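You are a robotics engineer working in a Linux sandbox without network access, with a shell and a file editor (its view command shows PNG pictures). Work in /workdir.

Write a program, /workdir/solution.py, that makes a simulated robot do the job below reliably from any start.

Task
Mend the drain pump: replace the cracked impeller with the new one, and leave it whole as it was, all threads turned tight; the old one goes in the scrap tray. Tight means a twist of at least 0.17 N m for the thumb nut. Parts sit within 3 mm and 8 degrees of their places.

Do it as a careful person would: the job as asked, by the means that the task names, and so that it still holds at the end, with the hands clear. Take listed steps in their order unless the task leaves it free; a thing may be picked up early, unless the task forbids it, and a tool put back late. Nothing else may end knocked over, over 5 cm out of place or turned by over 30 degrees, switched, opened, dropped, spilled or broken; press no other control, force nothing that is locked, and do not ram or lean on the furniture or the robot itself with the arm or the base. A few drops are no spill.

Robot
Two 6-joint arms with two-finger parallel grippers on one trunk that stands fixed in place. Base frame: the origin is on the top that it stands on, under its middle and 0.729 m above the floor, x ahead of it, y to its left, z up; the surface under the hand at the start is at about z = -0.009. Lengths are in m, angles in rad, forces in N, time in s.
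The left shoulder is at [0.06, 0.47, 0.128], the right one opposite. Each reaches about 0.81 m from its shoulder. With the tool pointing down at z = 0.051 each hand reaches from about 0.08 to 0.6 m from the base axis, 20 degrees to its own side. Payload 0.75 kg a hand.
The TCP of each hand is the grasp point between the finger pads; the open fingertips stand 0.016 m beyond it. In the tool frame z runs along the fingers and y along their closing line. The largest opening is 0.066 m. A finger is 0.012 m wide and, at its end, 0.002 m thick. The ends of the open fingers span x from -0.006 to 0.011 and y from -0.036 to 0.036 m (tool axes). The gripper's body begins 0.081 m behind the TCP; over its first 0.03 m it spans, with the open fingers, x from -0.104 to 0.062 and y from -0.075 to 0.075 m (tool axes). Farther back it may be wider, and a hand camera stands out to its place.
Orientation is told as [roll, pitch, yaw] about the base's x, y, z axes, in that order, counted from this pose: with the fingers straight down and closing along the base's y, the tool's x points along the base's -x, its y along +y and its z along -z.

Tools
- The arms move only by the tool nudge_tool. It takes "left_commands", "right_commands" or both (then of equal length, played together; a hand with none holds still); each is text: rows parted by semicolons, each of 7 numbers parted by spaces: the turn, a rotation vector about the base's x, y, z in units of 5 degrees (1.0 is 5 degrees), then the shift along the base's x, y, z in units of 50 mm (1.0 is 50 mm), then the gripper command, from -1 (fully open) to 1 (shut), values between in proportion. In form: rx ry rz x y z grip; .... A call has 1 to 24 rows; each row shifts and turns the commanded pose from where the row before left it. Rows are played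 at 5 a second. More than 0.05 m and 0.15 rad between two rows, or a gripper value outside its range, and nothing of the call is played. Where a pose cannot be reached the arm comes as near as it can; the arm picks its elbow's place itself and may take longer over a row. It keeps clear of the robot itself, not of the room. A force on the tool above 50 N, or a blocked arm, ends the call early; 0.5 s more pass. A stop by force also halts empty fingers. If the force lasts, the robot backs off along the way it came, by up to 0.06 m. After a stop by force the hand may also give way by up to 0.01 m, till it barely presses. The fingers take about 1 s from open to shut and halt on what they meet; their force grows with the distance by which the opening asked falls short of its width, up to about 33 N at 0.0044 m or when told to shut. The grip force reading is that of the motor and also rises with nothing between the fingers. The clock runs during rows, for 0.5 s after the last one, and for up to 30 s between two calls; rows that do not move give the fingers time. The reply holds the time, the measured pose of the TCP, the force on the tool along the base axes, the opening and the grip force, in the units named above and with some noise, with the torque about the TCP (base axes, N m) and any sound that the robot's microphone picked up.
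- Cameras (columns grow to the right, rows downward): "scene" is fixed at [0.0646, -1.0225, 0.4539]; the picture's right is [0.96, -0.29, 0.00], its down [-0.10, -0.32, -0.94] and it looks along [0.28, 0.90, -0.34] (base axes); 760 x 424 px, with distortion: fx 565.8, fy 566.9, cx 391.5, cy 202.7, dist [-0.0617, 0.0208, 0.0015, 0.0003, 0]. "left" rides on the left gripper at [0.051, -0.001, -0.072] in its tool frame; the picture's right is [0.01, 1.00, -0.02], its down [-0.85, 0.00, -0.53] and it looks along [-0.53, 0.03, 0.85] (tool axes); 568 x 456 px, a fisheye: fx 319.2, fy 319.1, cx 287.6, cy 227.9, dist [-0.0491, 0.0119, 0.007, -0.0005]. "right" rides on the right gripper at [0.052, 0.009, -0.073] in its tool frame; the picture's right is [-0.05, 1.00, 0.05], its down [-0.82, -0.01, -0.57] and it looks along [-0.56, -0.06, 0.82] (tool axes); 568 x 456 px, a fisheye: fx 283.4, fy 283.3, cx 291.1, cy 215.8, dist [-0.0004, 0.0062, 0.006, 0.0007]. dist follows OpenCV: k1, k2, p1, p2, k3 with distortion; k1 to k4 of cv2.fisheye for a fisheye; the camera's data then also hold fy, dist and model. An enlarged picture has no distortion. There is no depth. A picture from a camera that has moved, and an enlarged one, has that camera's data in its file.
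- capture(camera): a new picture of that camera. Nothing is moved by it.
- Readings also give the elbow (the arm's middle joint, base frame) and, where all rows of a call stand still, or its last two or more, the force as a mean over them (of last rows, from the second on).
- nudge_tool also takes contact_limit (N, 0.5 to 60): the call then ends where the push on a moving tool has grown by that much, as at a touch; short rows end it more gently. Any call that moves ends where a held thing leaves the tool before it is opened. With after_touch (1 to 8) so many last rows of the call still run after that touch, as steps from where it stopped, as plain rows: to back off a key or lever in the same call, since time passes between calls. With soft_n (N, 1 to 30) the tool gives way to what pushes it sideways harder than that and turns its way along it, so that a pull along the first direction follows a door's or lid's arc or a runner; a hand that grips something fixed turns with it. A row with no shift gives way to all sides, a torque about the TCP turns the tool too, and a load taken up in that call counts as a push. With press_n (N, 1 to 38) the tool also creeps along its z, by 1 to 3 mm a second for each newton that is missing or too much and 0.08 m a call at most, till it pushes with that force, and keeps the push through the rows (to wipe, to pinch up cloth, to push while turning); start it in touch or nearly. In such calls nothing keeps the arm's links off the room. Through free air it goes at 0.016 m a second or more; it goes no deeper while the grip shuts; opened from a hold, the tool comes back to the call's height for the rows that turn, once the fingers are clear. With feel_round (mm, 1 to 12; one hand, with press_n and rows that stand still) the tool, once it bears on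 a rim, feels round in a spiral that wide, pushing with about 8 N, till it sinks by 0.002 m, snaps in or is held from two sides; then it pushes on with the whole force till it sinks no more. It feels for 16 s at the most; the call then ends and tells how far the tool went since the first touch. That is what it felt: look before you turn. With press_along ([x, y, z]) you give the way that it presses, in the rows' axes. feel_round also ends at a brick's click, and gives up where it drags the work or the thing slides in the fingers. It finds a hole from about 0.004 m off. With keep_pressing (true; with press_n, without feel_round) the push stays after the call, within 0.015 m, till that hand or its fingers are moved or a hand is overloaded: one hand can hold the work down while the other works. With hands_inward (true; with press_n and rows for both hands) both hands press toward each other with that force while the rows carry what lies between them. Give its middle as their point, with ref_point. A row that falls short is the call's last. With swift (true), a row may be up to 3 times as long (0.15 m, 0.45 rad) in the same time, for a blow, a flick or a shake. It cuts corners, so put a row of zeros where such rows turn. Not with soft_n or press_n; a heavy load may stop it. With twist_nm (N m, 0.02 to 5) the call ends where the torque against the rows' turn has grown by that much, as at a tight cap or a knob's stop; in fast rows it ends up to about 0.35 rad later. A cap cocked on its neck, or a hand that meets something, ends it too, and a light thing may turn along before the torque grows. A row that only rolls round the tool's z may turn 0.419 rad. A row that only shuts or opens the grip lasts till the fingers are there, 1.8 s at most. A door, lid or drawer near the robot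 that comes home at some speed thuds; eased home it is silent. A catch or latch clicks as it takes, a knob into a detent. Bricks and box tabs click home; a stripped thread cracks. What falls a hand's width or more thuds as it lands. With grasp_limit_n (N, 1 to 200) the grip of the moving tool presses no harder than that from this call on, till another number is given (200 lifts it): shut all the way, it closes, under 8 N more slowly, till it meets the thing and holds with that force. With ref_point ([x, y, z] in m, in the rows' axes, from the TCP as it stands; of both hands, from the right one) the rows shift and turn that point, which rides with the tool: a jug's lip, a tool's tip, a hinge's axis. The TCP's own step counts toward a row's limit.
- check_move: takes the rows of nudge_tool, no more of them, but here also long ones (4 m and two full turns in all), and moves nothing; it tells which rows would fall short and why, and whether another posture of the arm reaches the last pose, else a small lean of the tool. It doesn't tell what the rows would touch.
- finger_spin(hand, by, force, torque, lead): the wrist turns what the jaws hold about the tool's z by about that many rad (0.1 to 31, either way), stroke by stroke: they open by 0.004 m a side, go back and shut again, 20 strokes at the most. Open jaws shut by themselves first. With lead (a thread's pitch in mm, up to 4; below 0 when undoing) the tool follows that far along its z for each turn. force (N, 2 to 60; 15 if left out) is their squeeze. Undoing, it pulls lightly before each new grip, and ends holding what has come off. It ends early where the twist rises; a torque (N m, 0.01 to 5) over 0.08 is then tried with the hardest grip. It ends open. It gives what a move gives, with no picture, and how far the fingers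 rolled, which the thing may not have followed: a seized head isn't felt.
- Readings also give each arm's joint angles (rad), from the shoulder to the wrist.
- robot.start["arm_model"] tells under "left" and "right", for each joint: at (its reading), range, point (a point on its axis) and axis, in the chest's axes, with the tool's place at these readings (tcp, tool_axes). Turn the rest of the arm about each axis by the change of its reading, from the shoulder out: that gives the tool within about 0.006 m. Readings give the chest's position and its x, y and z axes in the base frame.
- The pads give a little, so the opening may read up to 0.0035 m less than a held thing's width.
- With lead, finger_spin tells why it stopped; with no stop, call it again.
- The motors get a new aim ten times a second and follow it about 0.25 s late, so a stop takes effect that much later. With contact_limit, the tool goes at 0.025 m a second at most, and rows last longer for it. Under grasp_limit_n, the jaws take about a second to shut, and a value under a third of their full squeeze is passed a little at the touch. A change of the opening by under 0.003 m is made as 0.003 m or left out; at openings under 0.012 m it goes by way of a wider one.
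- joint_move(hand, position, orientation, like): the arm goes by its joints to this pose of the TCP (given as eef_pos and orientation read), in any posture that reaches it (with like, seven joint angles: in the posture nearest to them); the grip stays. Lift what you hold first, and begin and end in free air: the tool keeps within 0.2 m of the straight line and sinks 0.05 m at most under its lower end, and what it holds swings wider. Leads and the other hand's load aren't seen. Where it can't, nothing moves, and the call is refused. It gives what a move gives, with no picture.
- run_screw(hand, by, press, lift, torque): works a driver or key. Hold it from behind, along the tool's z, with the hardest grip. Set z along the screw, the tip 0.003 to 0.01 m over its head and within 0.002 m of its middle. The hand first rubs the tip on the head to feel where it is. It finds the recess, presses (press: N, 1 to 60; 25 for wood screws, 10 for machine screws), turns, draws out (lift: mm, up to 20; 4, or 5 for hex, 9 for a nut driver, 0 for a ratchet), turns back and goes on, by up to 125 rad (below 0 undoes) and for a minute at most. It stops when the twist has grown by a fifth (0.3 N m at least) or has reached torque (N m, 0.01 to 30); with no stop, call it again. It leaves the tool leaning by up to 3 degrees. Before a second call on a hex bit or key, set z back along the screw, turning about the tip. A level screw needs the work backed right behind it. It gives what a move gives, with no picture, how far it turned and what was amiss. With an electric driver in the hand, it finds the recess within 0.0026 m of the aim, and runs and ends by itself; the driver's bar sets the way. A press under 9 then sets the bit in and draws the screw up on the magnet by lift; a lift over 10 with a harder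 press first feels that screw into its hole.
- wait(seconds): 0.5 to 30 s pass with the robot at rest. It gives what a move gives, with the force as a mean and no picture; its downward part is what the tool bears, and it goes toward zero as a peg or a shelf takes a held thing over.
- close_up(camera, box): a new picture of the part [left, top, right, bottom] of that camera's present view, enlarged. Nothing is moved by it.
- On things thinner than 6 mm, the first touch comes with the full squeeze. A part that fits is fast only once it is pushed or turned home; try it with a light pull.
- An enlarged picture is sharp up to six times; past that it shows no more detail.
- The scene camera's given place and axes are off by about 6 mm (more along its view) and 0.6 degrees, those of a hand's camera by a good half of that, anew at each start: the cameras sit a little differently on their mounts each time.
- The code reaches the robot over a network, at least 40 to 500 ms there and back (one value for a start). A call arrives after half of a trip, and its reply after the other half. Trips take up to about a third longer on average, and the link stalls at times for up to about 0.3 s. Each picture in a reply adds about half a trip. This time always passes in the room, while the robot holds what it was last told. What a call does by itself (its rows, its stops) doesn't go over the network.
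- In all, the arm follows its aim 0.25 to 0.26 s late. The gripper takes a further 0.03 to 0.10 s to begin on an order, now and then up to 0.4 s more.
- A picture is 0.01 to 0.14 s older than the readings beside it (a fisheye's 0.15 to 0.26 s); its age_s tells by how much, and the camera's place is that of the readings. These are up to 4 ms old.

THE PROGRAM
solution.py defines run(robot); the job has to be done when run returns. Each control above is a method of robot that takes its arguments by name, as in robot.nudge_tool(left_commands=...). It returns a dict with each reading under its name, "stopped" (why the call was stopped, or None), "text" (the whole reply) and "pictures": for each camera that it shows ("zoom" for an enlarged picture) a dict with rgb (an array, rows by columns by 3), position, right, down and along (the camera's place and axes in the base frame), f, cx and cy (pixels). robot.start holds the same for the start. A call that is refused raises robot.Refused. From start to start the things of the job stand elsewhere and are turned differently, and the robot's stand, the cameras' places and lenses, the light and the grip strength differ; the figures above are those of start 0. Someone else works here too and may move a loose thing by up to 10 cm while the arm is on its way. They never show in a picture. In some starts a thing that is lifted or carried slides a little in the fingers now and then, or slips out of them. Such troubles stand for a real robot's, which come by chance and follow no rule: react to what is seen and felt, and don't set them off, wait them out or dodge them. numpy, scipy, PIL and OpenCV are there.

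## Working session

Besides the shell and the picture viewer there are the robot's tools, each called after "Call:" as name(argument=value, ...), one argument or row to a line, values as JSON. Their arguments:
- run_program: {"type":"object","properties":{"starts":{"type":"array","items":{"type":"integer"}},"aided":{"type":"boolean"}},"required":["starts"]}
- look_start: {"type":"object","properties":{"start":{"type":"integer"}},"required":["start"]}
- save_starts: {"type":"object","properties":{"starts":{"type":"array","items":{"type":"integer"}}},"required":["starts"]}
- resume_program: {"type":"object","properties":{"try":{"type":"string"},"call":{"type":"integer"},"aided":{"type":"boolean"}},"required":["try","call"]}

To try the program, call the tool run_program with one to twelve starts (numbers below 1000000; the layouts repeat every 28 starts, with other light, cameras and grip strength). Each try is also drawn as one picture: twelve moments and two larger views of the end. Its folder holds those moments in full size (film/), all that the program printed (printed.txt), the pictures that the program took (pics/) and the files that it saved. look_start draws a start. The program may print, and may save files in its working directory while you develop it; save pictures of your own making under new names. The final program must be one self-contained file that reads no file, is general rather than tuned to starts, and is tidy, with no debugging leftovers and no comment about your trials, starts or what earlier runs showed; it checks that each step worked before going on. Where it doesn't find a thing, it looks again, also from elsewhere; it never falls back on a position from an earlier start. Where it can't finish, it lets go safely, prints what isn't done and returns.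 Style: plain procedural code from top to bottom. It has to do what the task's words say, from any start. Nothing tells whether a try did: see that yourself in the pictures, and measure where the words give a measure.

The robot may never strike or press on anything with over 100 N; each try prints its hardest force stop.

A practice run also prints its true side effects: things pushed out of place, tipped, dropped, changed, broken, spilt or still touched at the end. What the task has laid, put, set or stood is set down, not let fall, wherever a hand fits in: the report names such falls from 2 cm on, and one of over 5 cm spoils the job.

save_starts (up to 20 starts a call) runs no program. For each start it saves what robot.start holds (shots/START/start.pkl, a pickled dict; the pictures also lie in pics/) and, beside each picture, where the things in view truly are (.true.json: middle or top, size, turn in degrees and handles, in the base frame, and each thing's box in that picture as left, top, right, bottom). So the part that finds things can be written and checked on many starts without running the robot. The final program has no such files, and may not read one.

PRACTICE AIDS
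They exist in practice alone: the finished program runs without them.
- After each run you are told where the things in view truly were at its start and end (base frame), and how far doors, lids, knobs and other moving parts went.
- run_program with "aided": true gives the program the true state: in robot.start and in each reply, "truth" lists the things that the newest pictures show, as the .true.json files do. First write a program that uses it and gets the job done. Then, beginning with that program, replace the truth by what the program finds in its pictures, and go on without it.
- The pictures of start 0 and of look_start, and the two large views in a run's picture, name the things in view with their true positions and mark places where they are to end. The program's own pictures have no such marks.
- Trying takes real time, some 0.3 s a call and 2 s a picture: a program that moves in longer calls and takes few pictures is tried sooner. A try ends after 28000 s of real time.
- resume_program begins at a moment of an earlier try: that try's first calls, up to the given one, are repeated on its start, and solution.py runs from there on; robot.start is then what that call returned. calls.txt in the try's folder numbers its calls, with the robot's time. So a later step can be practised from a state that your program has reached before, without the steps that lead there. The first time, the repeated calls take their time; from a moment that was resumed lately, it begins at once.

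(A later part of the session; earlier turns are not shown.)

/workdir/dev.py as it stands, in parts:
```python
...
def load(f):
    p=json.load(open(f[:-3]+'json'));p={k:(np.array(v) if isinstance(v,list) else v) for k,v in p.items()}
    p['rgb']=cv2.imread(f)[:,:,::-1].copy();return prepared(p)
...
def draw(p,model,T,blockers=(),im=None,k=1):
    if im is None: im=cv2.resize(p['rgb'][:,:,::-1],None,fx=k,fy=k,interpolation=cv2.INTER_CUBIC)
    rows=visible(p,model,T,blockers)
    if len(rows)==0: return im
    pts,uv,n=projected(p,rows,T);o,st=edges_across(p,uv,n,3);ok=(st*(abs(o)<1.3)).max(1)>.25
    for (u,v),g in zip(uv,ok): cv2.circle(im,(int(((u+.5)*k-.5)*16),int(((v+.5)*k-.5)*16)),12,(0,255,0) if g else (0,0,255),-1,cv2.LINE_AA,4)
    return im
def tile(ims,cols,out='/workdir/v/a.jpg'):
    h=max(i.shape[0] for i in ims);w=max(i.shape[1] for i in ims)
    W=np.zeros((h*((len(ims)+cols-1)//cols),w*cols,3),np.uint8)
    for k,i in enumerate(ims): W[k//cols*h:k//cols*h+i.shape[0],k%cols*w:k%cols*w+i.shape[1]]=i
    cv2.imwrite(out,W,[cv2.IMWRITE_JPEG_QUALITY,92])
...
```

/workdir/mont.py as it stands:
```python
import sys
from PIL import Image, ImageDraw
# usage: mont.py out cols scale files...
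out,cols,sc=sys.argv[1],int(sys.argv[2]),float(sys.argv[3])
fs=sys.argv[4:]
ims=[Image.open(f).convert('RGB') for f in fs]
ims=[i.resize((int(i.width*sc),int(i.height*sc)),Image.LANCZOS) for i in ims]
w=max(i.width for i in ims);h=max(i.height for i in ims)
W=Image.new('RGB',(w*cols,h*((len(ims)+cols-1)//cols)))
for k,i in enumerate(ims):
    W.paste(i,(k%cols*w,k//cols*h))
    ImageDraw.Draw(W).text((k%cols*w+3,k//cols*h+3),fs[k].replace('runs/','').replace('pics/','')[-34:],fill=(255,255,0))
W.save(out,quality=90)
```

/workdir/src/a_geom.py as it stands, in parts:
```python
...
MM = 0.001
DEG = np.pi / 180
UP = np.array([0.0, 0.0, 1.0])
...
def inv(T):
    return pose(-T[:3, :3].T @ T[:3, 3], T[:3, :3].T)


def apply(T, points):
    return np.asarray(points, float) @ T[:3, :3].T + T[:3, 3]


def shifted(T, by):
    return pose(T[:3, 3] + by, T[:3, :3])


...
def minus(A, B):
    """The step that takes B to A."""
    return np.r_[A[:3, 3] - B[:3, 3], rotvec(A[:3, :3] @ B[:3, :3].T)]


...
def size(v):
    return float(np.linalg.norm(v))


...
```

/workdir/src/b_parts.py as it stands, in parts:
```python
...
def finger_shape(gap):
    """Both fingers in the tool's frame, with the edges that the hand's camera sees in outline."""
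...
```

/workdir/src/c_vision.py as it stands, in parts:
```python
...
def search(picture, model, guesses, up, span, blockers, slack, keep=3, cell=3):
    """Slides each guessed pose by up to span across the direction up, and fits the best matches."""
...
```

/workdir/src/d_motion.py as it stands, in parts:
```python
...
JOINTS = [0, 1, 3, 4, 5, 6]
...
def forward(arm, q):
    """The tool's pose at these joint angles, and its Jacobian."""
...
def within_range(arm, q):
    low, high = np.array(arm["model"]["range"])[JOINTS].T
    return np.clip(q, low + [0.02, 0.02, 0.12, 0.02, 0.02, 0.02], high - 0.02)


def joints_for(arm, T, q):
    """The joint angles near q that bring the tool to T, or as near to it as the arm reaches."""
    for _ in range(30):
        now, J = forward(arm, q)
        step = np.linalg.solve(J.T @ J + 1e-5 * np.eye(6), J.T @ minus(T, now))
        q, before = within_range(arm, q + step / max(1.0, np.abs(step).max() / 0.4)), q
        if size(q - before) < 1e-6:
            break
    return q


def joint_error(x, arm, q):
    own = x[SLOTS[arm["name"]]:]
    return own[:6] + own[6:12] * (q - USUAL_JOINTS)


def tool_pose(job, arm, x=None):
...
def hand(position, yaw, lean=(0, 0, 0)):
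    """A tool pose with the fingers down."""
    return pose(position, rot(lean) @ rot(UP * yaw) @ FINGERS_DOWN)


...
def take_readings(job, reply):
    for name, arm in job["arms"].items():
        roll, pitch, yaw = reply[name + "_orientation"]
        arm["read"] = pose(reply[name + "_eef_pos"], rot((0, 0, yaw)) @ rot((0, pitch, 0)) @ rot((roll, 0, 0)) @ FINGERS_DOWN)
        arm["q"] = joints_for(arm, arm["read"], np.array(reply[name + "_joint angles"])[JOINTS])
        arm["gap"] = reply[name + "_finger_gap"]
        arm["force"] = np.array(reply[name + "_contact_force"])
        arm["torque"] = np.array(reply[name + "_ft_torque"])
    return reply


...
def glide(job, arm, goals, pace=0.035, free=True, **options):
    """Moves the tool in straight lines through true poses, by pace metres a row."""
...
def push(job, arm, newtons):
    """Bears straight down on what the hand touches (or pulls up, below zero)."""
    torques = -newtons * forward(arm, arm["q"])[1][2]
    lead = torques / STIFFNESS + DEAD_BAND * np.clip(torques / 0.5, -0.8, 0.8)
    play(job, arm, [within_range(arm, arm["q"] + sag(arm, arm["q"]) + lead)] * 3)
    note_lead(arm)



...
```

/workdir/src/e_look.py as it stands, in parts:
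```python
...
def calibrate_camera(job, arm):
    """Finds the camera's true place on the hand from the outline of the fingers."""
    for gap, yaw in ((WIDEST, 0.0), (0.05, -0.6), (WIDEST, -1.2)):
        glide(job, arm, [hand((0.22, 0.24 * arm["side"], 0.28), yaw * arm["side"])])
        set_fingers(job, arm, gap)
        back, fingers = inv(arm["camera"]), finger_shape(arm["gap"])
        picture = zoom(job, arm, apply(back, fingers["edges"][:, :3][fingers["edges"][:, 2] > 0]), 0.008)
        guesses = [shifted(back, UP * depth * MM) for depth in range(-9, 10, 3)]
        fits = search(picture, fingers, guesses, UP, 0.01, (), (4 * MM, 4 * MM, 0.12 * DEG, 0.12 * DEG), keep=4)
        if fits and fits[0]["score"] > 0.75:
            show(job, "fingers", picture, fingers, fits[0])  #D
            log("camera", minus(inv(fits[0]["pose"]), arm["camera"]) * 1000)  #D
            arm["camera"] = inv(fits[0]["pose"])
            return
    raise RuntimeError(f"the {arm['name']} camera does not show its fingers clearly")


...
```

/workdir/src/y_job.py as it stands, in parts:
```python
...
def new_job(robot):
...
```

View /workdir/v/a.jpg

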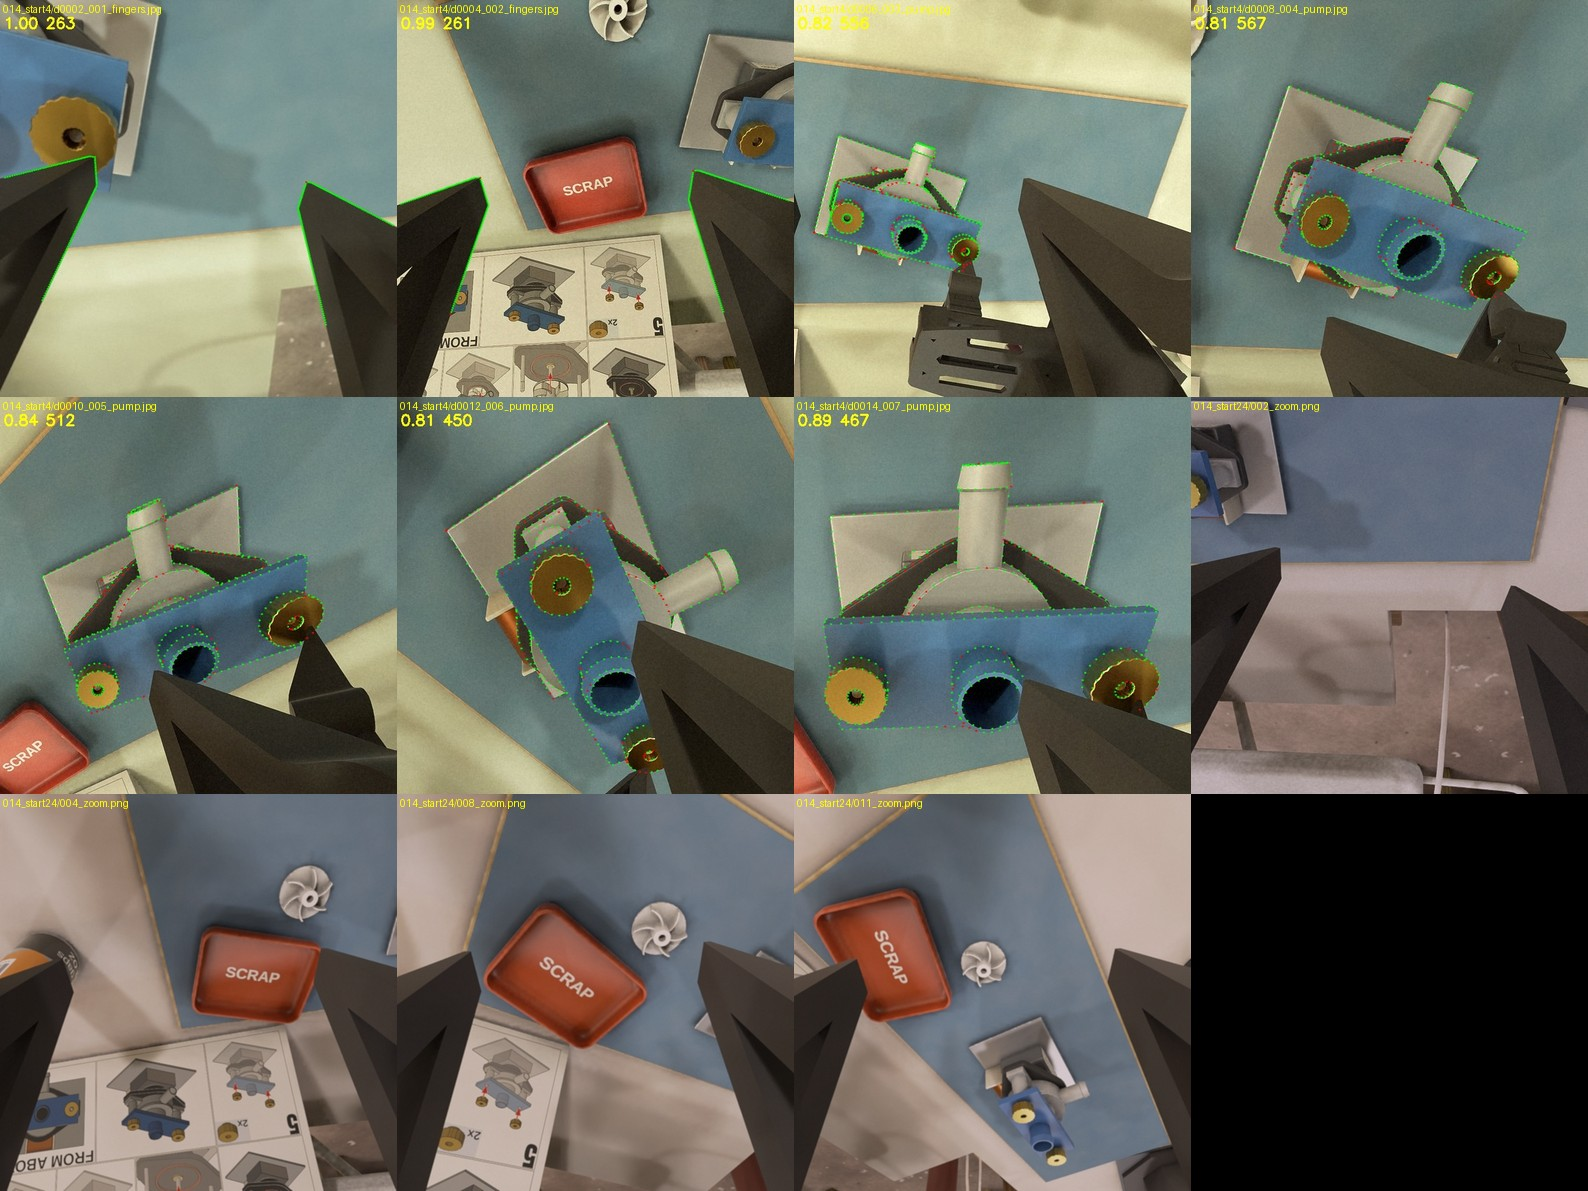

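```bash
cd /workdir && cat > t.py <<'EOF'
exec(open('dev.py').read())
for f in 'b_parts d_motion e_look f_find g_handle y_job'.split(): exec(open(f'src/{f}.py').read())
class R: pass
for s in range(28):
    r=R();r.start=pickle.load(open(f'shots/{s}/start.pkl','rb'));job=new_job(r)
    print(s,*[(np.round(r.start[n+'_joint angles'],2)[JOINTS].tolist(),np.round(r.start[n+'_eef_pos'],2).tolist()) for n in('left','right')])
    if s==24:
        arm=job['arms']['right'];ims=[]
        for f,g in(('004',.066),('008',.05),('011',.066)):
            p=load(f'runs/014_start24/pics/{f}_zoom.png');back=inv(arm['camera']);m=finger_shape(g)
            fs=search(p,m,[shifted(back,UP*d*MM) for d in range(-9,10,3)],UP,.01,(),(4*MM,4*MM,.12*DEG,.12*DEG),keep=7)
            print([(round(f['score'],2),(minus(f['pose'],back)*1e3).round(0)) for f in fs]);ims.append(draw(p,m,fs[0]['pose']))
        tile(ims,3)
EOF
python3 t.py
```

```text
0 ([1.1, 0.75, 0.32, 0.0, 2.1, 1.1], [0.29, 0.02, 0.25]) ([0.39, 0.06, 1.42, 0.0, 1.69, 0.39], [0.4, -0.33, 0.25])
1 ([0.91, 0.31, 1.07, 0.0, 1.78, 0.9], [0.33, 0.12, 0.25]) ([0.88, 0.13, 1.33, 0.0, 1.71, 0.87], [0.31, -0.17, 0.25])
2 ([0.96, 0.61, 0.58, 0.0, 1.97, 0.95], [0.35, 0.07, 0.25]) ([0.86, 0.02, 1.4, 0.0, 1.74, 0.86], [0.29, -0.2, 0.27])
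3 ([-0.0, -0.33, 1.59, -0.0, 1.9, -0.0], [0.3, 0.47, 0.32]) ([0.55, -0.12, 1.35, 0.0, 1.93, 0.54], [0.32, -0.31, 0.33])
4 ([1.1, 0.82, 0.18, 0.0, 2.17, 1.09], [0.29, 0.02, 0.25]) ([0.28, -0.03, 1.42, 0.0, 1.78, 0.28], [0.39, -0.38, 0.28])
5 ([1.08, 0.49, 0.76, 0.0, 1.92, 1.07], [0.28, 0.05, 0.26]) ([0.88, 0.16, 1.26, 0.0, 1.74, 0.88], [0.31, -0.16, 0.26])
6 ([0.93, 0.44, 0.86, 0.0, 1.86, 0.92], [0.34, 0.1, 0.26]) ([0.87, 0.04, 1.43, 0.0, 1.7, 0.86], [0.3, -0.19, 0.26])
7 ([-0.0, -0.33, 1.59, 0.0, 1.9, -0.0], [0.3, 0.47, 0.32]) ([0.33, -0.19, 1.66, 0.0, 1.7, 0.32], [0.34, -0.38, 0.27])
8 ([1.09, 0.6, 0.58, 0.0, 1.99, 1.08], [0.29, 0.03, 0.26]) ([0.65, -0.09, 1.5, 0.0, 1.75, 0.65], [0.32, -0.27, 0.28])
9 ([1.08, 0.54, 0.66, 0.0, 1.96, 1.08], [0.29, 0.04, 0.26]) ([0.86, 0.04, 1.41, 0.0, 1.72, 0.86], [0.3, -0.19, 0.26])
10 ([0.92, 0.37, 0.95, 0.0, 1.84, 0.91], [0.33, 0.11, 0.26]) ([0.68, 0.03, 1.42, -0.0, 1.71, 0.68], [0.34, -0.24, 0.26])
11 ([-0.0, -0.05, 1.47, 0.0, 1.75, -0.0], [0.4, 0.47, 0.28]) ([0.48, -0.2, 1.6, -0.0, 1.76, 0.48], [0.32, -0.34, 0.28])
12 ([1.08, 0.48, 0.76, 0.0, 1.92, 1.07], [0.28, 0.05, 0.26]) ([0.86, -0.02, 1.34, -0.0, 1.84, 0.85], [0.28, -0.21, 0.3])
13 ([0.92, 0.35, 1.01, 0.0, 1.8, 0.91], [0.33, 0.11, 0.25]) ([0.87, 0.04, 1.44, 0.0, 1.68, 0.86], [0.3, -0.19, 0.25])
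14 ([0.96, 0.76, 0.26, 0.0, 2.13, 0.96], [0.35, 0.06, 0.26]) ([0.85, -0.05, 1.38, 0.0, 1.82, 0.85], [0.28, -0.22, 0.3])
15 ([0.93, 0.47, 0.8, 0.0, 1.89, 0.92], [0.34, 0.09, 0.26]) ([0.88, 0.16, 1.27, 0.0, 1.73, 0.87], [0.31, -0.16, 0.26])
16 ([0.92, 0.38, 0.94, 0.0, 1.84, 0.91], [0.34, 0.11, 0.26]) ([0.87, 0.08, 1.37, 0.0, 1.71, 0.86], [0.3, -0.18, 0.26])
17 ([0.0, -0.33, 1.59, -0.0, 1.9, 0.0], [0.3, 0.47, 0.32]) ([0.63, -0.15, 1.3, 0.0, 2.01, 0.63], [0.29, -0.3, 0.36])
18 ([1.09, 0.61, 0.57, 0.0, 1.99, 1.09], [0.29, 0.03, 0.26]) ([0.65, -0.1, 1.46, 0.0, 1.81, 0.65], [0.31, -0.28, 0.3])
19 ([-0.0, -0.06, 1.53, 0.0, 1.69, -0.0], [0.4, 0.47, 0.26]) ([0.64, -0.16, 1.61, 0.0, 1.71, 0.64], [0.31, -0.29, 0.27])
20 ([1.09, 0.57, 0.62, 0.0, 1.97, 1.08], [0.29, 0.04, 0.26]) ([0.55, 0.04, 1.4, 0.0, 1.71, 0.55], [0.37, -0.28, 0.26])
21 ([0.96, 0.78, 0.24, 0.0, 2.15, 0.96], [0.35, 0.06, 0.26]) ([0.87, 0.09, 1.36, 0.0, 1.72, 0.87], [0.3, -0.18, 0.26])
22 ([1.09, 0.55, 0.67, 0.0, 1.95, 1.08], [0.28, 0.04, 0.26]) ([0.56, -0.07, 1.55, 0.0, 1.68, 0.56], [0.34, -0.29, 0.26])
23 ([0.9, 0.28, 1.09, 0.0, 1.79, 0.9], [0.33, 0.13, 0.26]) ([0.87, 0.09, 1.36, 0.0, 1.71, 0.87], [0.3, -0.18, 0.26])
24 ([0.93, 0.44, 0.85, 0.0, 1.87, 0.92], [0.34, 0.1, 0.26]) ([1.05, 0.23, 1.03, 0.0, 1.9, 1.04], [0.26, -0.12, 0.3])
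[(0.66, array([ -1.,   2., -11.,  -2.,  -1.,   0.])), (0.66, array([ -1.,   2., -11.,  -2.,  -0.,   0.])), (0.45, array([ 1., -1., -3., -1., -1., -1.])), (0.45, array([-7., -6.,  5., -1.,  0., -1.])), (0.44, array([ 1., -1., -3., -1., -1., -1.])), (0.42, array([ 3., -2.,  3., -1., -1., -1.])), (0.39, array([-9., -8., 11., -0., -0.,  0.]))]
[(0.66, array([ -1.,   2., -11.,  -2.,  -1.,  -0.])), (0.66, array([ -1.,   2., -11.,  -2.,  -1.,  -0.])), (0.43, array([ 3., -4., 10., -1., -1., -1.])), (0.43, array([ 1., -2.,  2., -1., -1., -2.])), (0.42, array([ 3., -4., 10., -1., -1., -1.])), (0.43, array([ 1., -1., -1., -1., -1., -2.])), (0.42, array([ 1., -1., -1., -1., -1., -2.]))]
[(0.62, array([ -1.,   2., -11.,  -2.,  -1.,  -0.])), (0.62, array([ -1.,   2., -11.,  -2.,  -1.,  -0.])), (0.44, array([ 2., -1., -1., -1., -1., -1.])), (0.44, array([ 2., -1., -1., -1., -1., -1.])), (0.44, array([ 2., -1., -0., -1., -1., -1.])), (0.42, array([ 2., -3.,  6., -1., -1., -1.])), (0.41, array([ 3., -4.,  7., -1., -1., -1.]))]
25 ([1.1, 0.68, 0.44, 0.0, 2.04, 1.09], [0.29, 0.02, 0.25]) ([0.66, -0.05, 1.54, 0.0, 1.67, 0.66], [0.33, -0.26, 0.26])
26 ([0.0, -0.05, 1.48, -0.0, 1.74, 0.0], [0.4, 0.47, 0.28]) ([0.86, -0.02, 1.42, 0.0, 1.77, 0.85], [0.29, -0.21, 0.28])
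27 ([1.07, 0.39, 0.91, 0.0, 1.87, 1.06], [0.28, 0.07, 0.27]) ([0.86, 0.04, 1.38, 0.0, 1.74, 0.86], [0.3, -0.19, 0.27])
```

View /workdir/v/a.jpg

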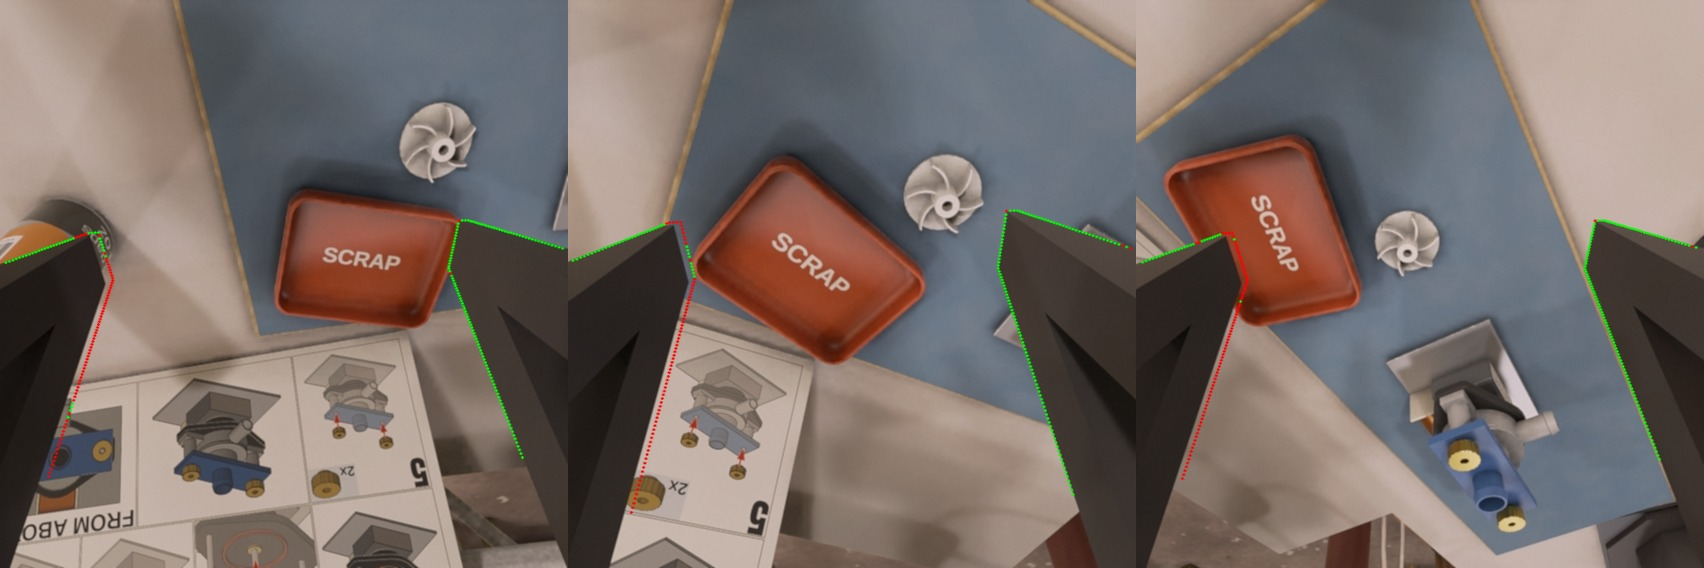

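```bash
cd /workdir && cat > off.py <<'EOF'
exec(open('/workdir/dev.py').read())
for f in sorted(glob.glob('/workdir/src/[b-y]_*.py')): exec(open(f).read())
log=lambda *a:None
show=lambda *a:None
def job_for(s):
    class R: pass
    r=R();r.start=pickle.load(open(f'/workdir/shots/{s}/start.pkl','rb'));return new_job(r)
def states(run):
    f=open(f'/workdir/runs/{run}/states.pkl','rb');out=[]
    try:
        while 1: out.append(pickle.load(f))
    except EOFError: return out
def views(run):
    f=open(f'/workdir/runs/{run}/views.pkl','rb');out=[]
    try:
        while 1: out.append(pickle.load(f))
    except EOFError: return out
EOF
cat > t.py <<'EOF'
exec(open('off.py').read())
def drive(job,arm,st,free=True): print(' ',[forward(arm,q)[0][:3,3].round(2).tolist() for q in st[:7]])
for s in(4,21,14):
    job=job_for(s);glide(job,job['arms']['left'],[hand((.22,.24,.28),0)])
EOF
python3 t.py; python3 - <<'EOF'
s=open('/workdir/src/d_motion.py').read()
a=s.index('def joints_for');b=s.index('def joint_error')
s=s[:a]+'''def joints_for(arm, T, q):
    """The joint angles near q that bring the tool to T, or as near to it as the arm reaches."""
    weights = np.array([1, 1, 1, 0.2, 0.2, 0.2])
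    for _ in range(40):
        now, J = forward(arm, q)
        miss, J = minus(T, now) * weights, J * weights[:, None]
        for _ in range(3):
            step = np.linalg.solve(J.T @ J + 1e-6 * np.eye(6), J.T @ miss)
            J = J * (np.abs(within_range(arm, q + np.sign(step)) - within_range(arm, q)) > 1e-9)
        q, before = within_range(arm, q + step / max(1.0, np.abs(step).max() / 0.3)), q
        if size(q - before) < 1e-6:
            break
    return q


'''+s[b:]
s=s.replace('''    low, high = np.array(arm["model"]["range"])[JOINTS].T
    return np.clip(q, low + [0.02, 0.02, 0.12, 0.02, 0.02, 0.02], high - 0.02)''','''    low, high = np.array(arm["model"]["range"])[JOINTS].T
    return np.clip(q, low + [0.02, 0.02, 0.14, 0.02, 0.02, 0.02], high - 0.02)''')
open('/workdir/src/d_motion.py','w').write(s)
s=open('/workdir/src/e_look.py').read()
s=s.replace('for depth in range(-9, 10, 3)','for depth in range(-24, 25, 2)').replace('guesses, UP, 0.01, ()','guesses, UP, 0.015, ()').replace('> 0]), 0.008)','> 0]), 0.012)')
open('/workdir/src/e_look.py','w').write(s)
EOF
echo after; python3 t.py; grep -v "saw\|learn\|settle" runs/014_start27/log.txt | cut -c1-165 | sed -n '3,28p;40,60p'
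```

```text
  [[0.3, 0.01, 0.06], [0.32, 0.02, 0.06], [0.42, 0.09, 0.11], [0.44, 0.11, 0.12], [0.45, 0.13, 0.14], [0.46, 0.14, 0.16], [0.47, 0.15, 0.19]]
  [[0.33, 0.08, 0.26], [0.31, 0.11, 0.26], [0.29, 0.14, 0.27], [0.28, 0.16, 0.27], [0.26, 0.19, 0.27], [0.24, 0.21, 0.28], [0.22, 0.24, 0.28]]
  [[0.33, 0.08, 0.26], [0.31, 0.11, 0.27], [0.29, 0.14, 0.27], [0.28, 0.16, 0.27], [0.26, 0.19, 0.27], [0.24, 0.21, 0.28], [0.22, 0.24, 0.28]]
after
  [[0.29, 0.02, 0.26], [0.3, 0.03, 0.28], [0.3, 0.04, 0.29], [0.31, 0.05, 0.3], [0.31, 0.06, 0.32], [0.32, 0.07, 0.34], [0.33, 0.09, 0.36]]
  [[0.33, 0.08, 0.26], [0.31, 0.11, 0.26], [0.29, 0.14, 0.27], [0.28, 0.16, 0.27], [0.26, 0.19, 0.27], [0.24, 0.21, 0.28], [0.22, 0.24, 0.28]]
  [[0.33, 0.08, 0.26], [0.31, 0.11, 0.27], [0.29, 0.14, 0.27], [0.28, 0.16, 0.27], [0.26, 0.19, 0.27], [0.24, 0.21, 0.28], [0.22, 0.24, 0.28]]
[27]    NUT [-0.16  0.62  1.57]
[27]    TRUE thumb nut [0.26, 0.04, 0.133] -88.0 0 [0.125, 0.14] [0.025, 0.025, 0.016]
[27]    TRUE thumb nut [0.263, -0.064, 0.133] -88.0 0 [0.125, 0.141] [0.025, 0.025, 0.016]
[30]   * back left tip [ -0.5  53.1 119.4] lean [-0.5  0.7] F [ 1.1 -2.8 -1. ] M [-0.07 -0.01  0.01] gap 0.0358 lead [  0.  -7.   2.  -0.   6. -10.]
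[32]   * shut left tip [ -1.2  53.5 119.4] lean [-0.6  0.8] F [-0.2  0.   0.5] M [-0.16  0.05  0.07] gap 0.0237 lead [-1. -7.  2. -1.  3. -7.]
[33]   * push left tip [ -1.1  53.5 119.5] lean [-0.6  0.6] F [ 1.8 -2.3 14.3] M [ 0.22 -0.03 -0.01] gap 0.0237 lead [ 0. 27. 15. -2.  5.  1.]
[34]   * break left tip [ -1.2  53.5 119.4] lean [-0.5  0.6] F [ 0.4 -0.5 11.7] M [-0.1  -0.03 -0.11] gap 0.0237 lead [-0. 27. 15. -1.  5.  7.]
[35]   * break left tip [ -1.2  53.4 119.4] lean [-0.5  0.6] F [-0.9  0.3 12.6] M [ 0.   -0.07 -0.11] gap 0.0237 lead [-0. 26. 15. -0.  5.  4.]
[36]   * break left tip [ -1.3  53.4 119.4] lean [-0.5  0.5] F [ 0.2 -1.  12.8] M [ 0.05 -0.06 -0.08] gap 0.0237 lead [-0. 28. 13. -1.  7.  4.]
[37]   * break left tip [ -1.4  53.3 119.5] lean [-0.5  0.6] F [ 0.4  0.1 13.4] M [ 0.   -0.09 -0.11] gap 0.0237 lead [-1. 26. 16.  1.  3. 13.]
[38]   * break left tip [ -1.7  53.  119.5] lean [-0.6  0.4] F [ 0.9  0.2 13.5] M [-0.03 -0.03 -0.1 ] gap 0.0237 lead [-0. 27. 14. -1.  5.  8.]
[39]   * ease left tip [ -1.7  52.9 119.5] lean [-0.6  0.4] F [0.1 1.5 0.7] M [-0.06  0.09 -0.03] gap 0.0237 lead [ 0. -5. -0. -0.  0. -2.]
[40]   * rolled left tip [ -0.1  53.9 120.3] lean [-0.3  0.5] F [1.  0.8 1.7] M [-0.1   0.2  -0.08] gap 0.0237 lead [ 1. -6.  0. -4.  1.  6.]
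[42]   * back left tip [ -0.8  51.7 120.3] lean [-0.6 -0.1] F [ 2.1 -4.1  0.8] M [0.09 0.05 0.1 ] gap 0.0365 lead [ 0. -6.  0. -2.  8. -9.]
[46]   * shut left tip [ -1.7  54.2 119.3] lean [-0.1  0.2] F [-0.1 -0.8  0.1] M [-0.11  0.02 -0.08] gap 0.0227 lead [  5.  -7. -15.   2.   7.   2.]
[47]   * rolled left tip [ -0.9  55.4 120.5] lean [0.2 0.5] F [-1.   3.3  0.6] M [ 0.2  -0.25 -0.1 ] gap 0.0224 lead [  5.  -8. -12.   2.   1.  10.]
[49]   * back left tip [ -1.3  53.6 120.3] lean [ 0.1 -0. ] F [ 3.  -4.   0.1] M [0.05 0.07 0.05] gap 0.0365 lead [-0. -5. -2.  2.  9. -7.]
[50]   * shut left tip [ -1.7  54.1 120.3] lean [-0.   0.1] F [ 1.4 -0.9 -0.1] M [-0.09  0.05  0.06] gap 0.023 lead [-0. -5. -1.  1.  6. -4.]
[51]   * rolled left tip [ -0.6  54.3 121.3] lean [0.3 0.1] F [ 2.8 -4.8  1.2] M [ 0.07  0.01 -0.09] gap 0.0227 lead [ 0. -6.  0. -1.  5.  8.]
[53]   * back left tip [ -1.2  52.4 121. ] lean [ 0.1 -0.4] F [ 1.3 -3.5  0.8] M [-0.06  0.    0.06] gap 0.0368 lead [-0. -6. -0.  1.  7. -2.]
[55]   * shut left tip [ -1.2  53.  121. ] lean [ 0.1 -0.2] F [ 2.8 -6.   0.3] M [ 0.01 -0.04 -0.05] gap 0.0237 lead [-0. -7.  1. -2.  9.  3.]
[56]   * rolled left tip [ -0.9  53.1 121.6] lean [ 0.6 -0. ] F [ 1.5 -2.8  0. ] M [-0.02 -0.2  -0.06] gap 0.0237 lead [-4. -7.  0.  1.  9.  8.]
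[58]   * back left tip [ -2.5  51.9 121.6] lean [ 0.1 -0.4] F [-0.4  0.2 -1. ] M [-0.06 -0.02  0.04] gap 0.0365 lead [ 1. -5. -0. -5.  2. -4.]
[64]   * shut left tip [ -0.8  52.9 122. ] lean [ 0.1 -0.4] F [ 0.  -0.9 -0.1] M [ 0.02 -0.03  0.03] gap 0.0237 lead [-7. 10. -3.  1.  9. -6.]
[65]   * rolled left tip [ -0.3  53.1 122.6] lean [ 0.3 -0.2] F [ 1.7 -2.9  6.9] M [ 0.2  -0.17 -0.08] gap 0.0237 lead [-8.  8. -0.  1.  5.  8.]
[67]   * back left tip [  0.1  51.3 122.7] lean [ 0.3 -0.7] F [ 2.3 -3.2  0.3] M [-0.02  0.03  0.06] gap 0.0368 lead [ 1. -6.  0.  3.  8. -8.]
[89]   * pull left tip [  1.5  50.8 134.3] lean [ 0.2 -0.9] F [-0.3 -0.1 -3.1] M [-0.03 -0.06 -0.04] gap 0.0237 lead [  0. -12. -12.  -1.   3.   3.]
[90]   * above left tip [102.2 118.8  22.7] lean [ 0.3 -0.1] F [ 0.6 -0.6  1.5] M [0.04 0.04 0.  ] gap 0.0237 lead [-4. 11.  9. -2. -1.  4.]
[92]   * down 5.5 left tip [101.5 116.1   8.2] lean [ 0.5 -0.2] F [0.2 0.6 1.2] M [0.05 0.04 0.08] gap 0.0237 lead [ 4. 10. 12. -1. -3. -4.]
[93]   * down -0.3 left tip [102.5 118.6   2.3] lean [ 0.4 -0.1] F [ 1.9 -0.8  1. ] M [ 0.06  0.04 -0.06] gap 0.0237 lead [-3. 11. 12. -2. -5.  5.]
[94]   * down -0.3 left tip [102.5 118.6   2.4] lean [ 0.5 -0.3] F [ 2.3 -0.9  8.9] M [ 0.14  0.15 -0.05] gap 0.0237 lead [ 7. 16.  8. -2. -1.  3.]
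[95]   * open left tip [102.6 118.5   2.3] lean [ 0.5 -0.3] F [ 1.3 -1.4 -1.9] M [0.02 0.05 0.01] gap 0.0365 lead [ 0. -6.  1.  0. -0.  0.]
[97]   LIES [ 0.3  0.6  0.4 -2.  -7.8 -7. ]
[97]    TRUE thumb nut [0.358, 0.113, 0.019] -148.0 0 [0.011, 0.027] [0.025, 0.025, 0.016]
[97]    TRUE thumb nut [0.263, -0.063, 0.133] -88.0 0 [0.125, 0.141] [0.025, 0.025, 0.016]
[98] CHECKPOINT left off real 266 s
[102]    NUT [ 0.56  0.67 -0.53]
[102]    TRUE thumb nut [0.358, 0.113, 0.019] -148.0 0 [0.011, 0.027] [0.025, 0.025, 0.016]
[102]    TRUE thumb nut [0.263, -0.063, 0.133] -88.0 0 [0.125, 0.141] [0.025, 0.025, 0.016]
[105]   * back right tip [  0.2 -55.2 120.5] lean [-0.6 -1.3] F [-0.7 -0.5 -2.3] M [ 0.09 -0.05  0.07] gap 0.0358 lead [ 1. -6.  1. -2. -4. 11.]
[110]   * shut right tip [ -0.4 -53.3 117.3] lean [-0.1  0.1] F [ 1.6  1.8 -0.3] M [ 0.04 -0.02 -0.07] gap 0.0234 lead [  1. -18.   7.  -1.  -5.  -0.]
[111]   * push right tip [ -0.4 -53.3 117.4] lean [-0.1  0.1] F [ 0.  -0.9 11.1] M [ 0.07 -0.08 -0.03] gap 0.0234 lead [ 0. 23. 20.  2. -1.  0.]
[112]   * break right tip [ -0.2 -53.3 117.4] lean [-0.1  0. ] F [ 0.4  0.3 11.9] M [-0.02 -0.05 -0.1 ] gap 0.0234 lead [-0. 23. 21.  2. -2. -9.]
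[113]   * break right tip [ -0.2 -53.3 117.3] lean [-0.1  0.2] F [ 0.9  1.1 12.7] M [-0.04 -0.02 -0.06] gap 0.0234 lead [ 1. 24. 19.  0.  0. -5.]
[114]   * break right tip [ -0.1 -53.3 117.4] lean [-0.1  0.2] F [ 0.  -0.4 12.8] M [ 0.02  0.12 -0.1 ] gap 0.0234 lead [ 1. 24. 19. -0.  1. -8.]
[115]   * break right tip [ -0.  -53.3 117.4] lean [-0.1  0.1] F [-0.8 -0.5 13.5] M [-0.01  0.22 -0.09] gap 0.0234 lead [ 0. 24. 19.  1.  0. -6.]
[116]   * break right tip [  0.2 -53.3 117.4] lean [0.  0.1] F [-0.8 -1.3 12.2] M [-0.03  0.19 -0.08] gap 0.0234 lead [ -0.  24.  20.   0.  -1. -11.]
```

```bash
cd /workdir && python3 - <<'EOF'
s=open('/workdir/src/d_motion.py').read()
s=s.replace('[0.02, 0.02, 0.14, 0.02','[0.02, 0.02, 0.3, 0.02')
s=s.replace('''        arm["q"] = joints_for(arm, arm["read"], np.array(reply[name + "_joint angles"])[JOINTS])
''','''        rounded = np.array(reply[name + "_joint angles"])[JOINTS]
        T, J = forward(arm, rounded)
        arm["q"] = rounded + np.linalg.solve(J.T @ J + 0.02 ** 2 * np.eye(6), J.T @ minus(arm["read"], T))
''').replace('np.clip(torques / 0.5, -0.8, 0.8)','np.clip(torques / 0.5, -0.5, 0.5)')
open('/workdir/src/d_motion.py','w').write(s)
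EOF
cat >> t.py <<'EOF'
arm=job['arms']['left']
print([(e,round(size(apply(forward(arm,np.array([0,.5,e,0,0,0]))[0],(0,0,-.2))-arm['shoulder']),4)) for e in(0.05,.1,.15,.2,.25,.3,.35,.5,.6)])
for run in('014_start27','014_start8'):
  for c,tag,job in states(run):
    for a in job['arms'].values(): print((minus(a['read'],forward(a,a['q'])[0])*1e3).round(1),end='')
    break
for s in (0,3,8):
    job=job_for(s);print([((a['q']-np.array(job['robot'].start[a['name']+'_joint angles'])[JOINTS])*1e3).round(1) for a in job['arms'].values()])
EOF
python3 t.py; grep -h "break\|NUT" runs/014_start8/log.txt | cut -c1-140; grep -v "saw\|learn\|settle\|pump motor" runs/014_start27/log.txt | cut -c1-165 | sed -n '/right off/,$p'; python3 mont.py v/a.jpg 4 0.9 $(ls runs/014_start27/d*.jpg | tail -19 | sed -n '1,2p;7,8p;10p;13,19p')
```

```text
  [[0.28, 0.05, 0.26], [0.27, 0.08, 0.26], [0.26, 0.11, 0.27], [0.25, 0.15, 0.27], [0.24, 0.18, 0.27], [0.23, 0.21, 0.28], [0.22, 0.24, 0.28]]
  [[0.33, 0.08, 0.26], [0.31, 0.11, 0.26], [0.29, 0.14, 0.27], [0.28, 0.16, 0.27], [0.26, 0.19, 0.27], [0.24, 0.21, 0.28], [0.22, 0.24, 0.28]]
  [[0.33, 0.08, 0.26], [0.31, 0.11, 0.27], [0.29, 0.14, 0.27], [0.28, 0.16, 0.27], [0.26, 0.19, 0.27], [0.24, 0.21, 0.28], [0.22, 0.24, 0.28]]
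[(0.05, 0.6041), (0.1, 0.605), (0.15, 0.6056), (0.2, 0.6057), (0.25, 0.6055), (0.3, 0.6049), (0.35, 0.6039), (0.5, 0.5987), (0.6, 0.5934)]
[ 0.  0.  0. -0.  0. -0.][-0.  0.  0. -0. -0. -0.][ 0.  0.  0. -0.  0. -0.][ 0.  0.  0. -0.  0.  0.][array([-1. , -2. ,  4.6,  1.1, -4.2, -0.4]), array([-1.2,  0. , -0.4, -0.3,  0.8, -2.7])]
[array([ 0.9,  0.4, -2. , -0.1,  0.2, -0.3]), array([-0.9,  2. , -2.3,  0.1,  1.7,  0.5])]
[array([-0.2, -0.9,  3.3,  0.6, -2.9, -0.1]), array([ 0.9, -1.3,  1.5,  0. , -2.8,  0. ])]
[27]    NUT [-0.17  0.63  1.51]
[36]   * break left tip [ -1.   52.6 120.2] lean [ 0.2 -0.4] F [ 1.3 -1.  13.9] M [ 0.17 -0.15 -0.14] gap 0.0221 lead [-1. 24. 18. -2.  1. 1
[37]   * break left tip [ -1.   52.6 120.1] lean [ 0.2 -0.5] F [ 1.4 -0.7 13.8] M [ 0.14 -0.11 -0.11] gap 0.0221 lead [-1. 25. 17. -2.  2. 1
[38]   * break left tip [ -1.1  52.6 120. ] lean [ 0.1 -0.5] F [-1.2 -0.2 10. ] M [ 0.11 -0.13 -0.1 ] gap 0.0221 lead [-0. 25. 17. -3.  2. 1
[39]   * break left tip [ -1.2  52.5 120.1] lean [ 0.2 -0.6] F [-2.3  1.6  9.7] M [ 0.08 -0.14 -0.06] gap 0.0221 lead [-1. 26. 15. -1.  4. 1
[40]   * break left tip [ -1.3  52.3 120.1] lean [ 0.  -0.6] F [-0.5 -0.7  9.8] M [ 0.19 -0.13 -0.08] gap 0.0221 lead [ 0. 25. 17. -2.  1. 1
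[99]    NUT [0.97 1.16 0.42]
[108]   * break right tip [ -0.2 -54.  118.2] lean [-0.1  0.1] F [ 1.2  1.  12.4] M [-0.06  0.01 -0.1 ] gap 0.0218 lead [ 0. 22. 20. -1. -0.
[109]   * break right tip [ -0.1 -54.  118.2] lean [-0.1  0.1] F [ 0.8  1.3 12. ] M [-0.09  0.07 -0.03] gap 0.0218 lead [ 1. 22. 20. -2. -0.
[110]   * break right tip [ -0.  -54.  118.2] lean [0.  0.2] F [ 2.1  2.5 12.8] M [-0.09  0.04 -0.07] gap 0.0218 lead [ 0. 24. 18. -1.  3. -
[111]   * break right tip [  0.3 -54.  118.2] lean [0.  0.4] F [ 0.4  0.6 11. ] M [-0.06  0.05 -0.03] gap 0.0218 lead [ 1. 25. 16. -3.  6. -
[112]   * break right tip [  0.7 -54.1 118.1] lean [0.1 0.4] F [0.6 0.7 9. ] M [-0.07  0.12 -0.06] gap 0.0218 lead [ 2. 26. 15. -4.  6. -8.]
[167] CHECKPOINT right off real 475 s
[171]   SEAT [-0.   0.3 -0.1  1.7  1.  -0.7]
[177]   * shut left tip [  1.5  -2.8 121.5] lean [ 1.7 -4.2] F [ 3.2 -5.3  0.9] M [0.11 0.01 0.  ] gap 0.0253 lead [  0. -17.   2.   3.   2.  -3.]
[178]    hold cover [-0.2  0.2 -0.   1.2  2.  -1.5]
[178] CHECKPOINT grip cover real 488 s
[179]   * lift left tip [  1.5  -2.8 121.6] lean [ 1.8 -4.3] F [ 0.6 -2.  -2.6] M [ 0.03 -0.02 -0.07] gap 0.0253 lead [ -1. -17.  -5.   4.   5.   2.]
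[181]    hold cover [-0.  -0.   0.   0.1 -0.4 -0.2]
[181]    TRUE inlet cover [0.261, -0.011, 0.133] -88.0 0 [0.117, 0.149] [0.128, 0.048, 0.032]
[182]   * lift left tip [  1.7  -2.9 129.2] lean [ 1.7 -4.3] F [ 0.5 -1.3 -3.4] M [-0.11 -0.01  0.02] gap 0.0253 lead [ -5. -17. -12.   2.   5.  -8.]
[184]    hold cover [-0.1 -0.   0.1 -0.2 -0.8 -0.3]
[184]    TRUE inlet cover [0.262, -0.011, 0.14] -87.0 0 [0.124, 0.156] [0.128, 0.048, 0.032]
[185]   * lift left tip [  1.9  -3.2 146.4] lean [ 1.7 -4.4] F [-1.2  2.2 -3.3] M [-0.07  0.02  0.02] gap 0.0253 lead [ -5. -15.  -5.   2.  -1. -10.]
[187]    hold cover [-0.  -0.   0.   0.8 -0.6  0.5]
[187]    TRUE inlet cover [0.262, -0.011, 0.157] -87.0 0 [0.141, 0.173] [0.128, 0.048, 0.032]
[188]   * above left tip [ 62.7 240.3  33.9] lean [ 3.  -2.8] F [ 0.3 -0.7  1.7] M [ 0.06  0.05 -0.04] gap 0.0253 lead [-3.  9. 10. -2. -3.  5.]
[189]    hold cover [ 0.1  0.  -0.   0.6  1.6  1.4]
[190]   * down 3.0 left tip [ 61.7 236.8  18.6] lean [ 3.6 -3. ] F [0.8 0.  0.6] M [-0.02  0.07 -0.01] gap 0.0253 lead [ 2.  9. 10.  0. -0.  1.]
[191]   * down 0.3 left tip [ 61.6 237.1  15.9] lean [ 3.5 -3.3] F [-2.2 -0.9  8.2] M [0.13 0.31 0.04] gap 0.0253 lead [-9. 13. 12. -0. -4. -8.]
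[192]   * down 0.2 left tip [ 62.1 236.8  15.8] lean [ 3.5 -3.4] F [-2.9  0.3 13. ] M [0.13 0.19 0.05] gap 0.0253 lead [-8. 16. 14. -4. -7. -5.]
[193]   * open left tip [ 62.  236.2  15.8] lean [ 3.5 -3.5] F [ 0.2 -0.4 -2.6] M [0.04 0.07 0.02] gap 0.0394 lead [-0. -6.  0. -2.  1.  1.]
[195]   LIES [-0.6 -2.2  0.1 -2.3  5.3 -0.9]
[195]    TRUE inlet cover [0.311, 0.23, 0.027] -63.0 0 [0.011, 0.043] [0.128, 0.048, 0.032]
[198]    TRUE new impeller [0.136, -0.065, 0.022] -6.0 0 [0.011, 0.033] [0.052, 0.049, 0.022]
[198]    TRUE cracked impeller [0.261, -0.011, 0.092] -88.0 0 [0.081, 0.103] [0.052, 0.049, 0.022]
[200]    TRUE new impeller [0.136, -0.065, 0.022] -6.0 0 [0.011, 0.033] [0.052, 0.049, 0.022]
[200]    TRUE cracked impeller [0.261, -0.011, 0.092] -88.0 0 [0.081, 0.103] [0.052, 0.049, 0.022]
[202]    TRUE new impeller [0.136, -0.065, 0.022] -6.0 0 [0.011, 0.033] [0.052, 0.049, 0.022]
[202]    TRUE cracked impeller [0.261, -0.011, 0.092] -88.0 0 [0.081, 0.103] [0.052, 0.049, 0.022]
[203] CHECKPOINT cover off real 526 s
[207]   SEAT [ 0.1  0.1  0.3  4.2  0.8 -0.1]
[213]   * shut left tip [ 1.5 -2.5 94.2] lean [ 1.8 -4.9] F [ 2.2 -2.4 -0.7] M [ 0.15  0.04 -0.04] gap 0.0429 lead [  3. -19.   4.  -1.  -4.   3.]
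[214]    hold housing [-0.5  0.4  0.1  1.1  5.   0.3]
[214] CHECKPOINT grip housing real 547 s
[215]   * lift left tip [ 1.2 -2.9 94.7] lean [ 1.6 -4.2] F [-2.7  6.5  0.3] M [-0.08 -0.07 -0.04] gap 0.0429 lead [ 5.  3. -5. -1. -2.  3.]
[217]    hold housing [-0.1  0.   0.   0.7 -0.6  1.1]
[217]    TRUE pump housing [0.245, -0.012, 0.099] -88.0 1 [0.079, 0.118] [0.128, 0.106, 0.038]
[218]   * lift left tip [  1.1  -3.1 107.7] lean [ 1.6 -4. ] F [ 0.2 -1.1 -2.9] M [-0.01  0.    0.03] gap 0.0429 lead [  4. -23.  -8.  -1.   3.  -7.]
[220]    hold housing [-0.  -0.   0.  -0.4 -0.9 -0.2]
[220]    TRUE pump housing [0.244, -0.012, 0.111] -88.0 1 [0.091, 0.131] [0.128, 0.106, 0.038]
[221]   * lift left tip [  2.4  -3.2 127.6] lean [ 1.4 -3.9] F [-1.  -0.1 -3.1] M [-0.08  0.    0.02] gap 0.0429 lead [ -4. -24.  -7.  -2.  -1.  -2.]
[223]    hold housing [ 0.   0.  -0.  -1.4  0.4  0.2]
[223]    TRUE pump housing [0.245, -0.012, 0.131] -88.0 1 [0.111, 0.152] [0.128, 0.106, 0.038]
[224]   * lift left tip [  2.   -2.6 152.9] lean [ 1.4 -4.1] F [ 0.6  0.  -3. ] M [-0.07  0.02  0.01] gap 0.0429 lead [  3. -12. -27.  -4.  13.   3.]
[226]    hold housing [-0.  -0.   0.   0.6 -0.   0.4]
[226]    TRUE pump housing [0.245, -0.012, 0.157] -88.0 1 [0.136, 0.177] [0.128, 0.106, 0.038]
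[227]   * above left tip [-61.4 180.7  41. ] lean [ 1.8 -4.4] F [-0.6 -1.4  2. ] M [ 0.06 -0.01 -0.01] gap 0.0429 lead [-7.  8.  6.  0.  1. -5.]
[228]    hold housing [-0.  -0.   0.   0.4 -0.1  0.4]
[229]   * down 2.1 left tip [-58.6 178.7  28.1] lean [ 1.9 -5. ] F [ 0.3 -0.5  1.5] M [0.07 0.01 0.  ] gap 0.0429 lead [-4.  9.  9.  0.  0. -5.]
[230]   * down 0.8 left tip [-58.6 178.7  26.8] lean [ 1.9 -4.9] F [0.4 1.7 7.7] M [0.14 0.27 0.02] gap 0.0429 lead [  8.  12.  16.  -3. -13.   0.]
[231]   * down 0.7 left tip [-58.5 178.5  26.7] lean [ 2.  -4.9] F [-1.1  3.5 11.3] M [ 0.07  0.46 -0.19] gap 0.0429 lead [  7.  15.  17.  -0. -16.   4.]
[232]   * open left tip [-58.9 179.5  26.4] lean [ 1.9 -4.7] F [-0.6  0.4 -1.7] M [-0.04  0.    0.03] gap 0.0547 lead [ 1. -6. -0. -2. -4.  2.]
[234]   LIES [0.6 0.1 0.5 2.4 2.2 1.7]
[234]    TRUE pump housing [0.176, 0.165, 0.03] -87.0 0 [0.011, 0.049] [0.128, 0.106, 0.038]
[237]    TRUE new impeller [0.136, -0.065, 0.022] -6.0 0 [0.011, 0.033] [0.052, 0.049, 0.022]
[237]    TRUE cracked impeller [0.261, -0.011, 0.092] -88.0 0 [0.081, 0.103] [0.052, 0.049, 0.022]
[239]    TRUE new impeller [0.136, -0.065, 0.022] -6.0 0 [0.011, 0.033] [0.052, 0.049, 0.022]
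[239]    TRUE cracked impeller [0.261, -0.011, 0.092] -88.0 0 [0.081, 0.103] [0.052, 0.049, 0.022]
[241]    TRUE new impeller [0.136, -0.065, 0.022] -6.0 0 [0.011, 0.033] [0.052, 0.049, 0.022]
[241]    TRUE cracked impeller [0.261, -0.011, 0.092] -88.0 0 [0.081, 0.103] [0.052, 0.049, 0.022]
[242] CHECKPOINT housing off real 597 s
[245]    TRUE new impeller [0.136, -0.065, 0.022] -6.0 0 [0.011, 0.033] [0.052, 0.049, 0.022]
[245]    TRUE cracked impeller [0.261, -0.011, 0.092] -88.0 0 [0.081, 0.103] [0.052, 0.049, 0.022]
[247]    TRUE new impeller [0.136, -0.065, 0.022] -6.0 0 [0.011, 0.033] [0.052, 0.049, 0.022]
[247]    TRUE cracked impeller [0.261, -0.011, 0.092] -88.0 0 [0.081, 0.103] [0.052, 0.049, 0.022]
[249]    TRUE new impeller [0.136, -0.065, 0.022] -6.0 0 [0.011, 0.033] [0.052, 0.049, 0.022]
[249]    TRUE cracked impeller [0.261, -0.011, 0.092] -88.0 0 [0.081, 0.103] [0.052, 0.049, 0.022]
[250] CHECKPOINT open real 607 s
```

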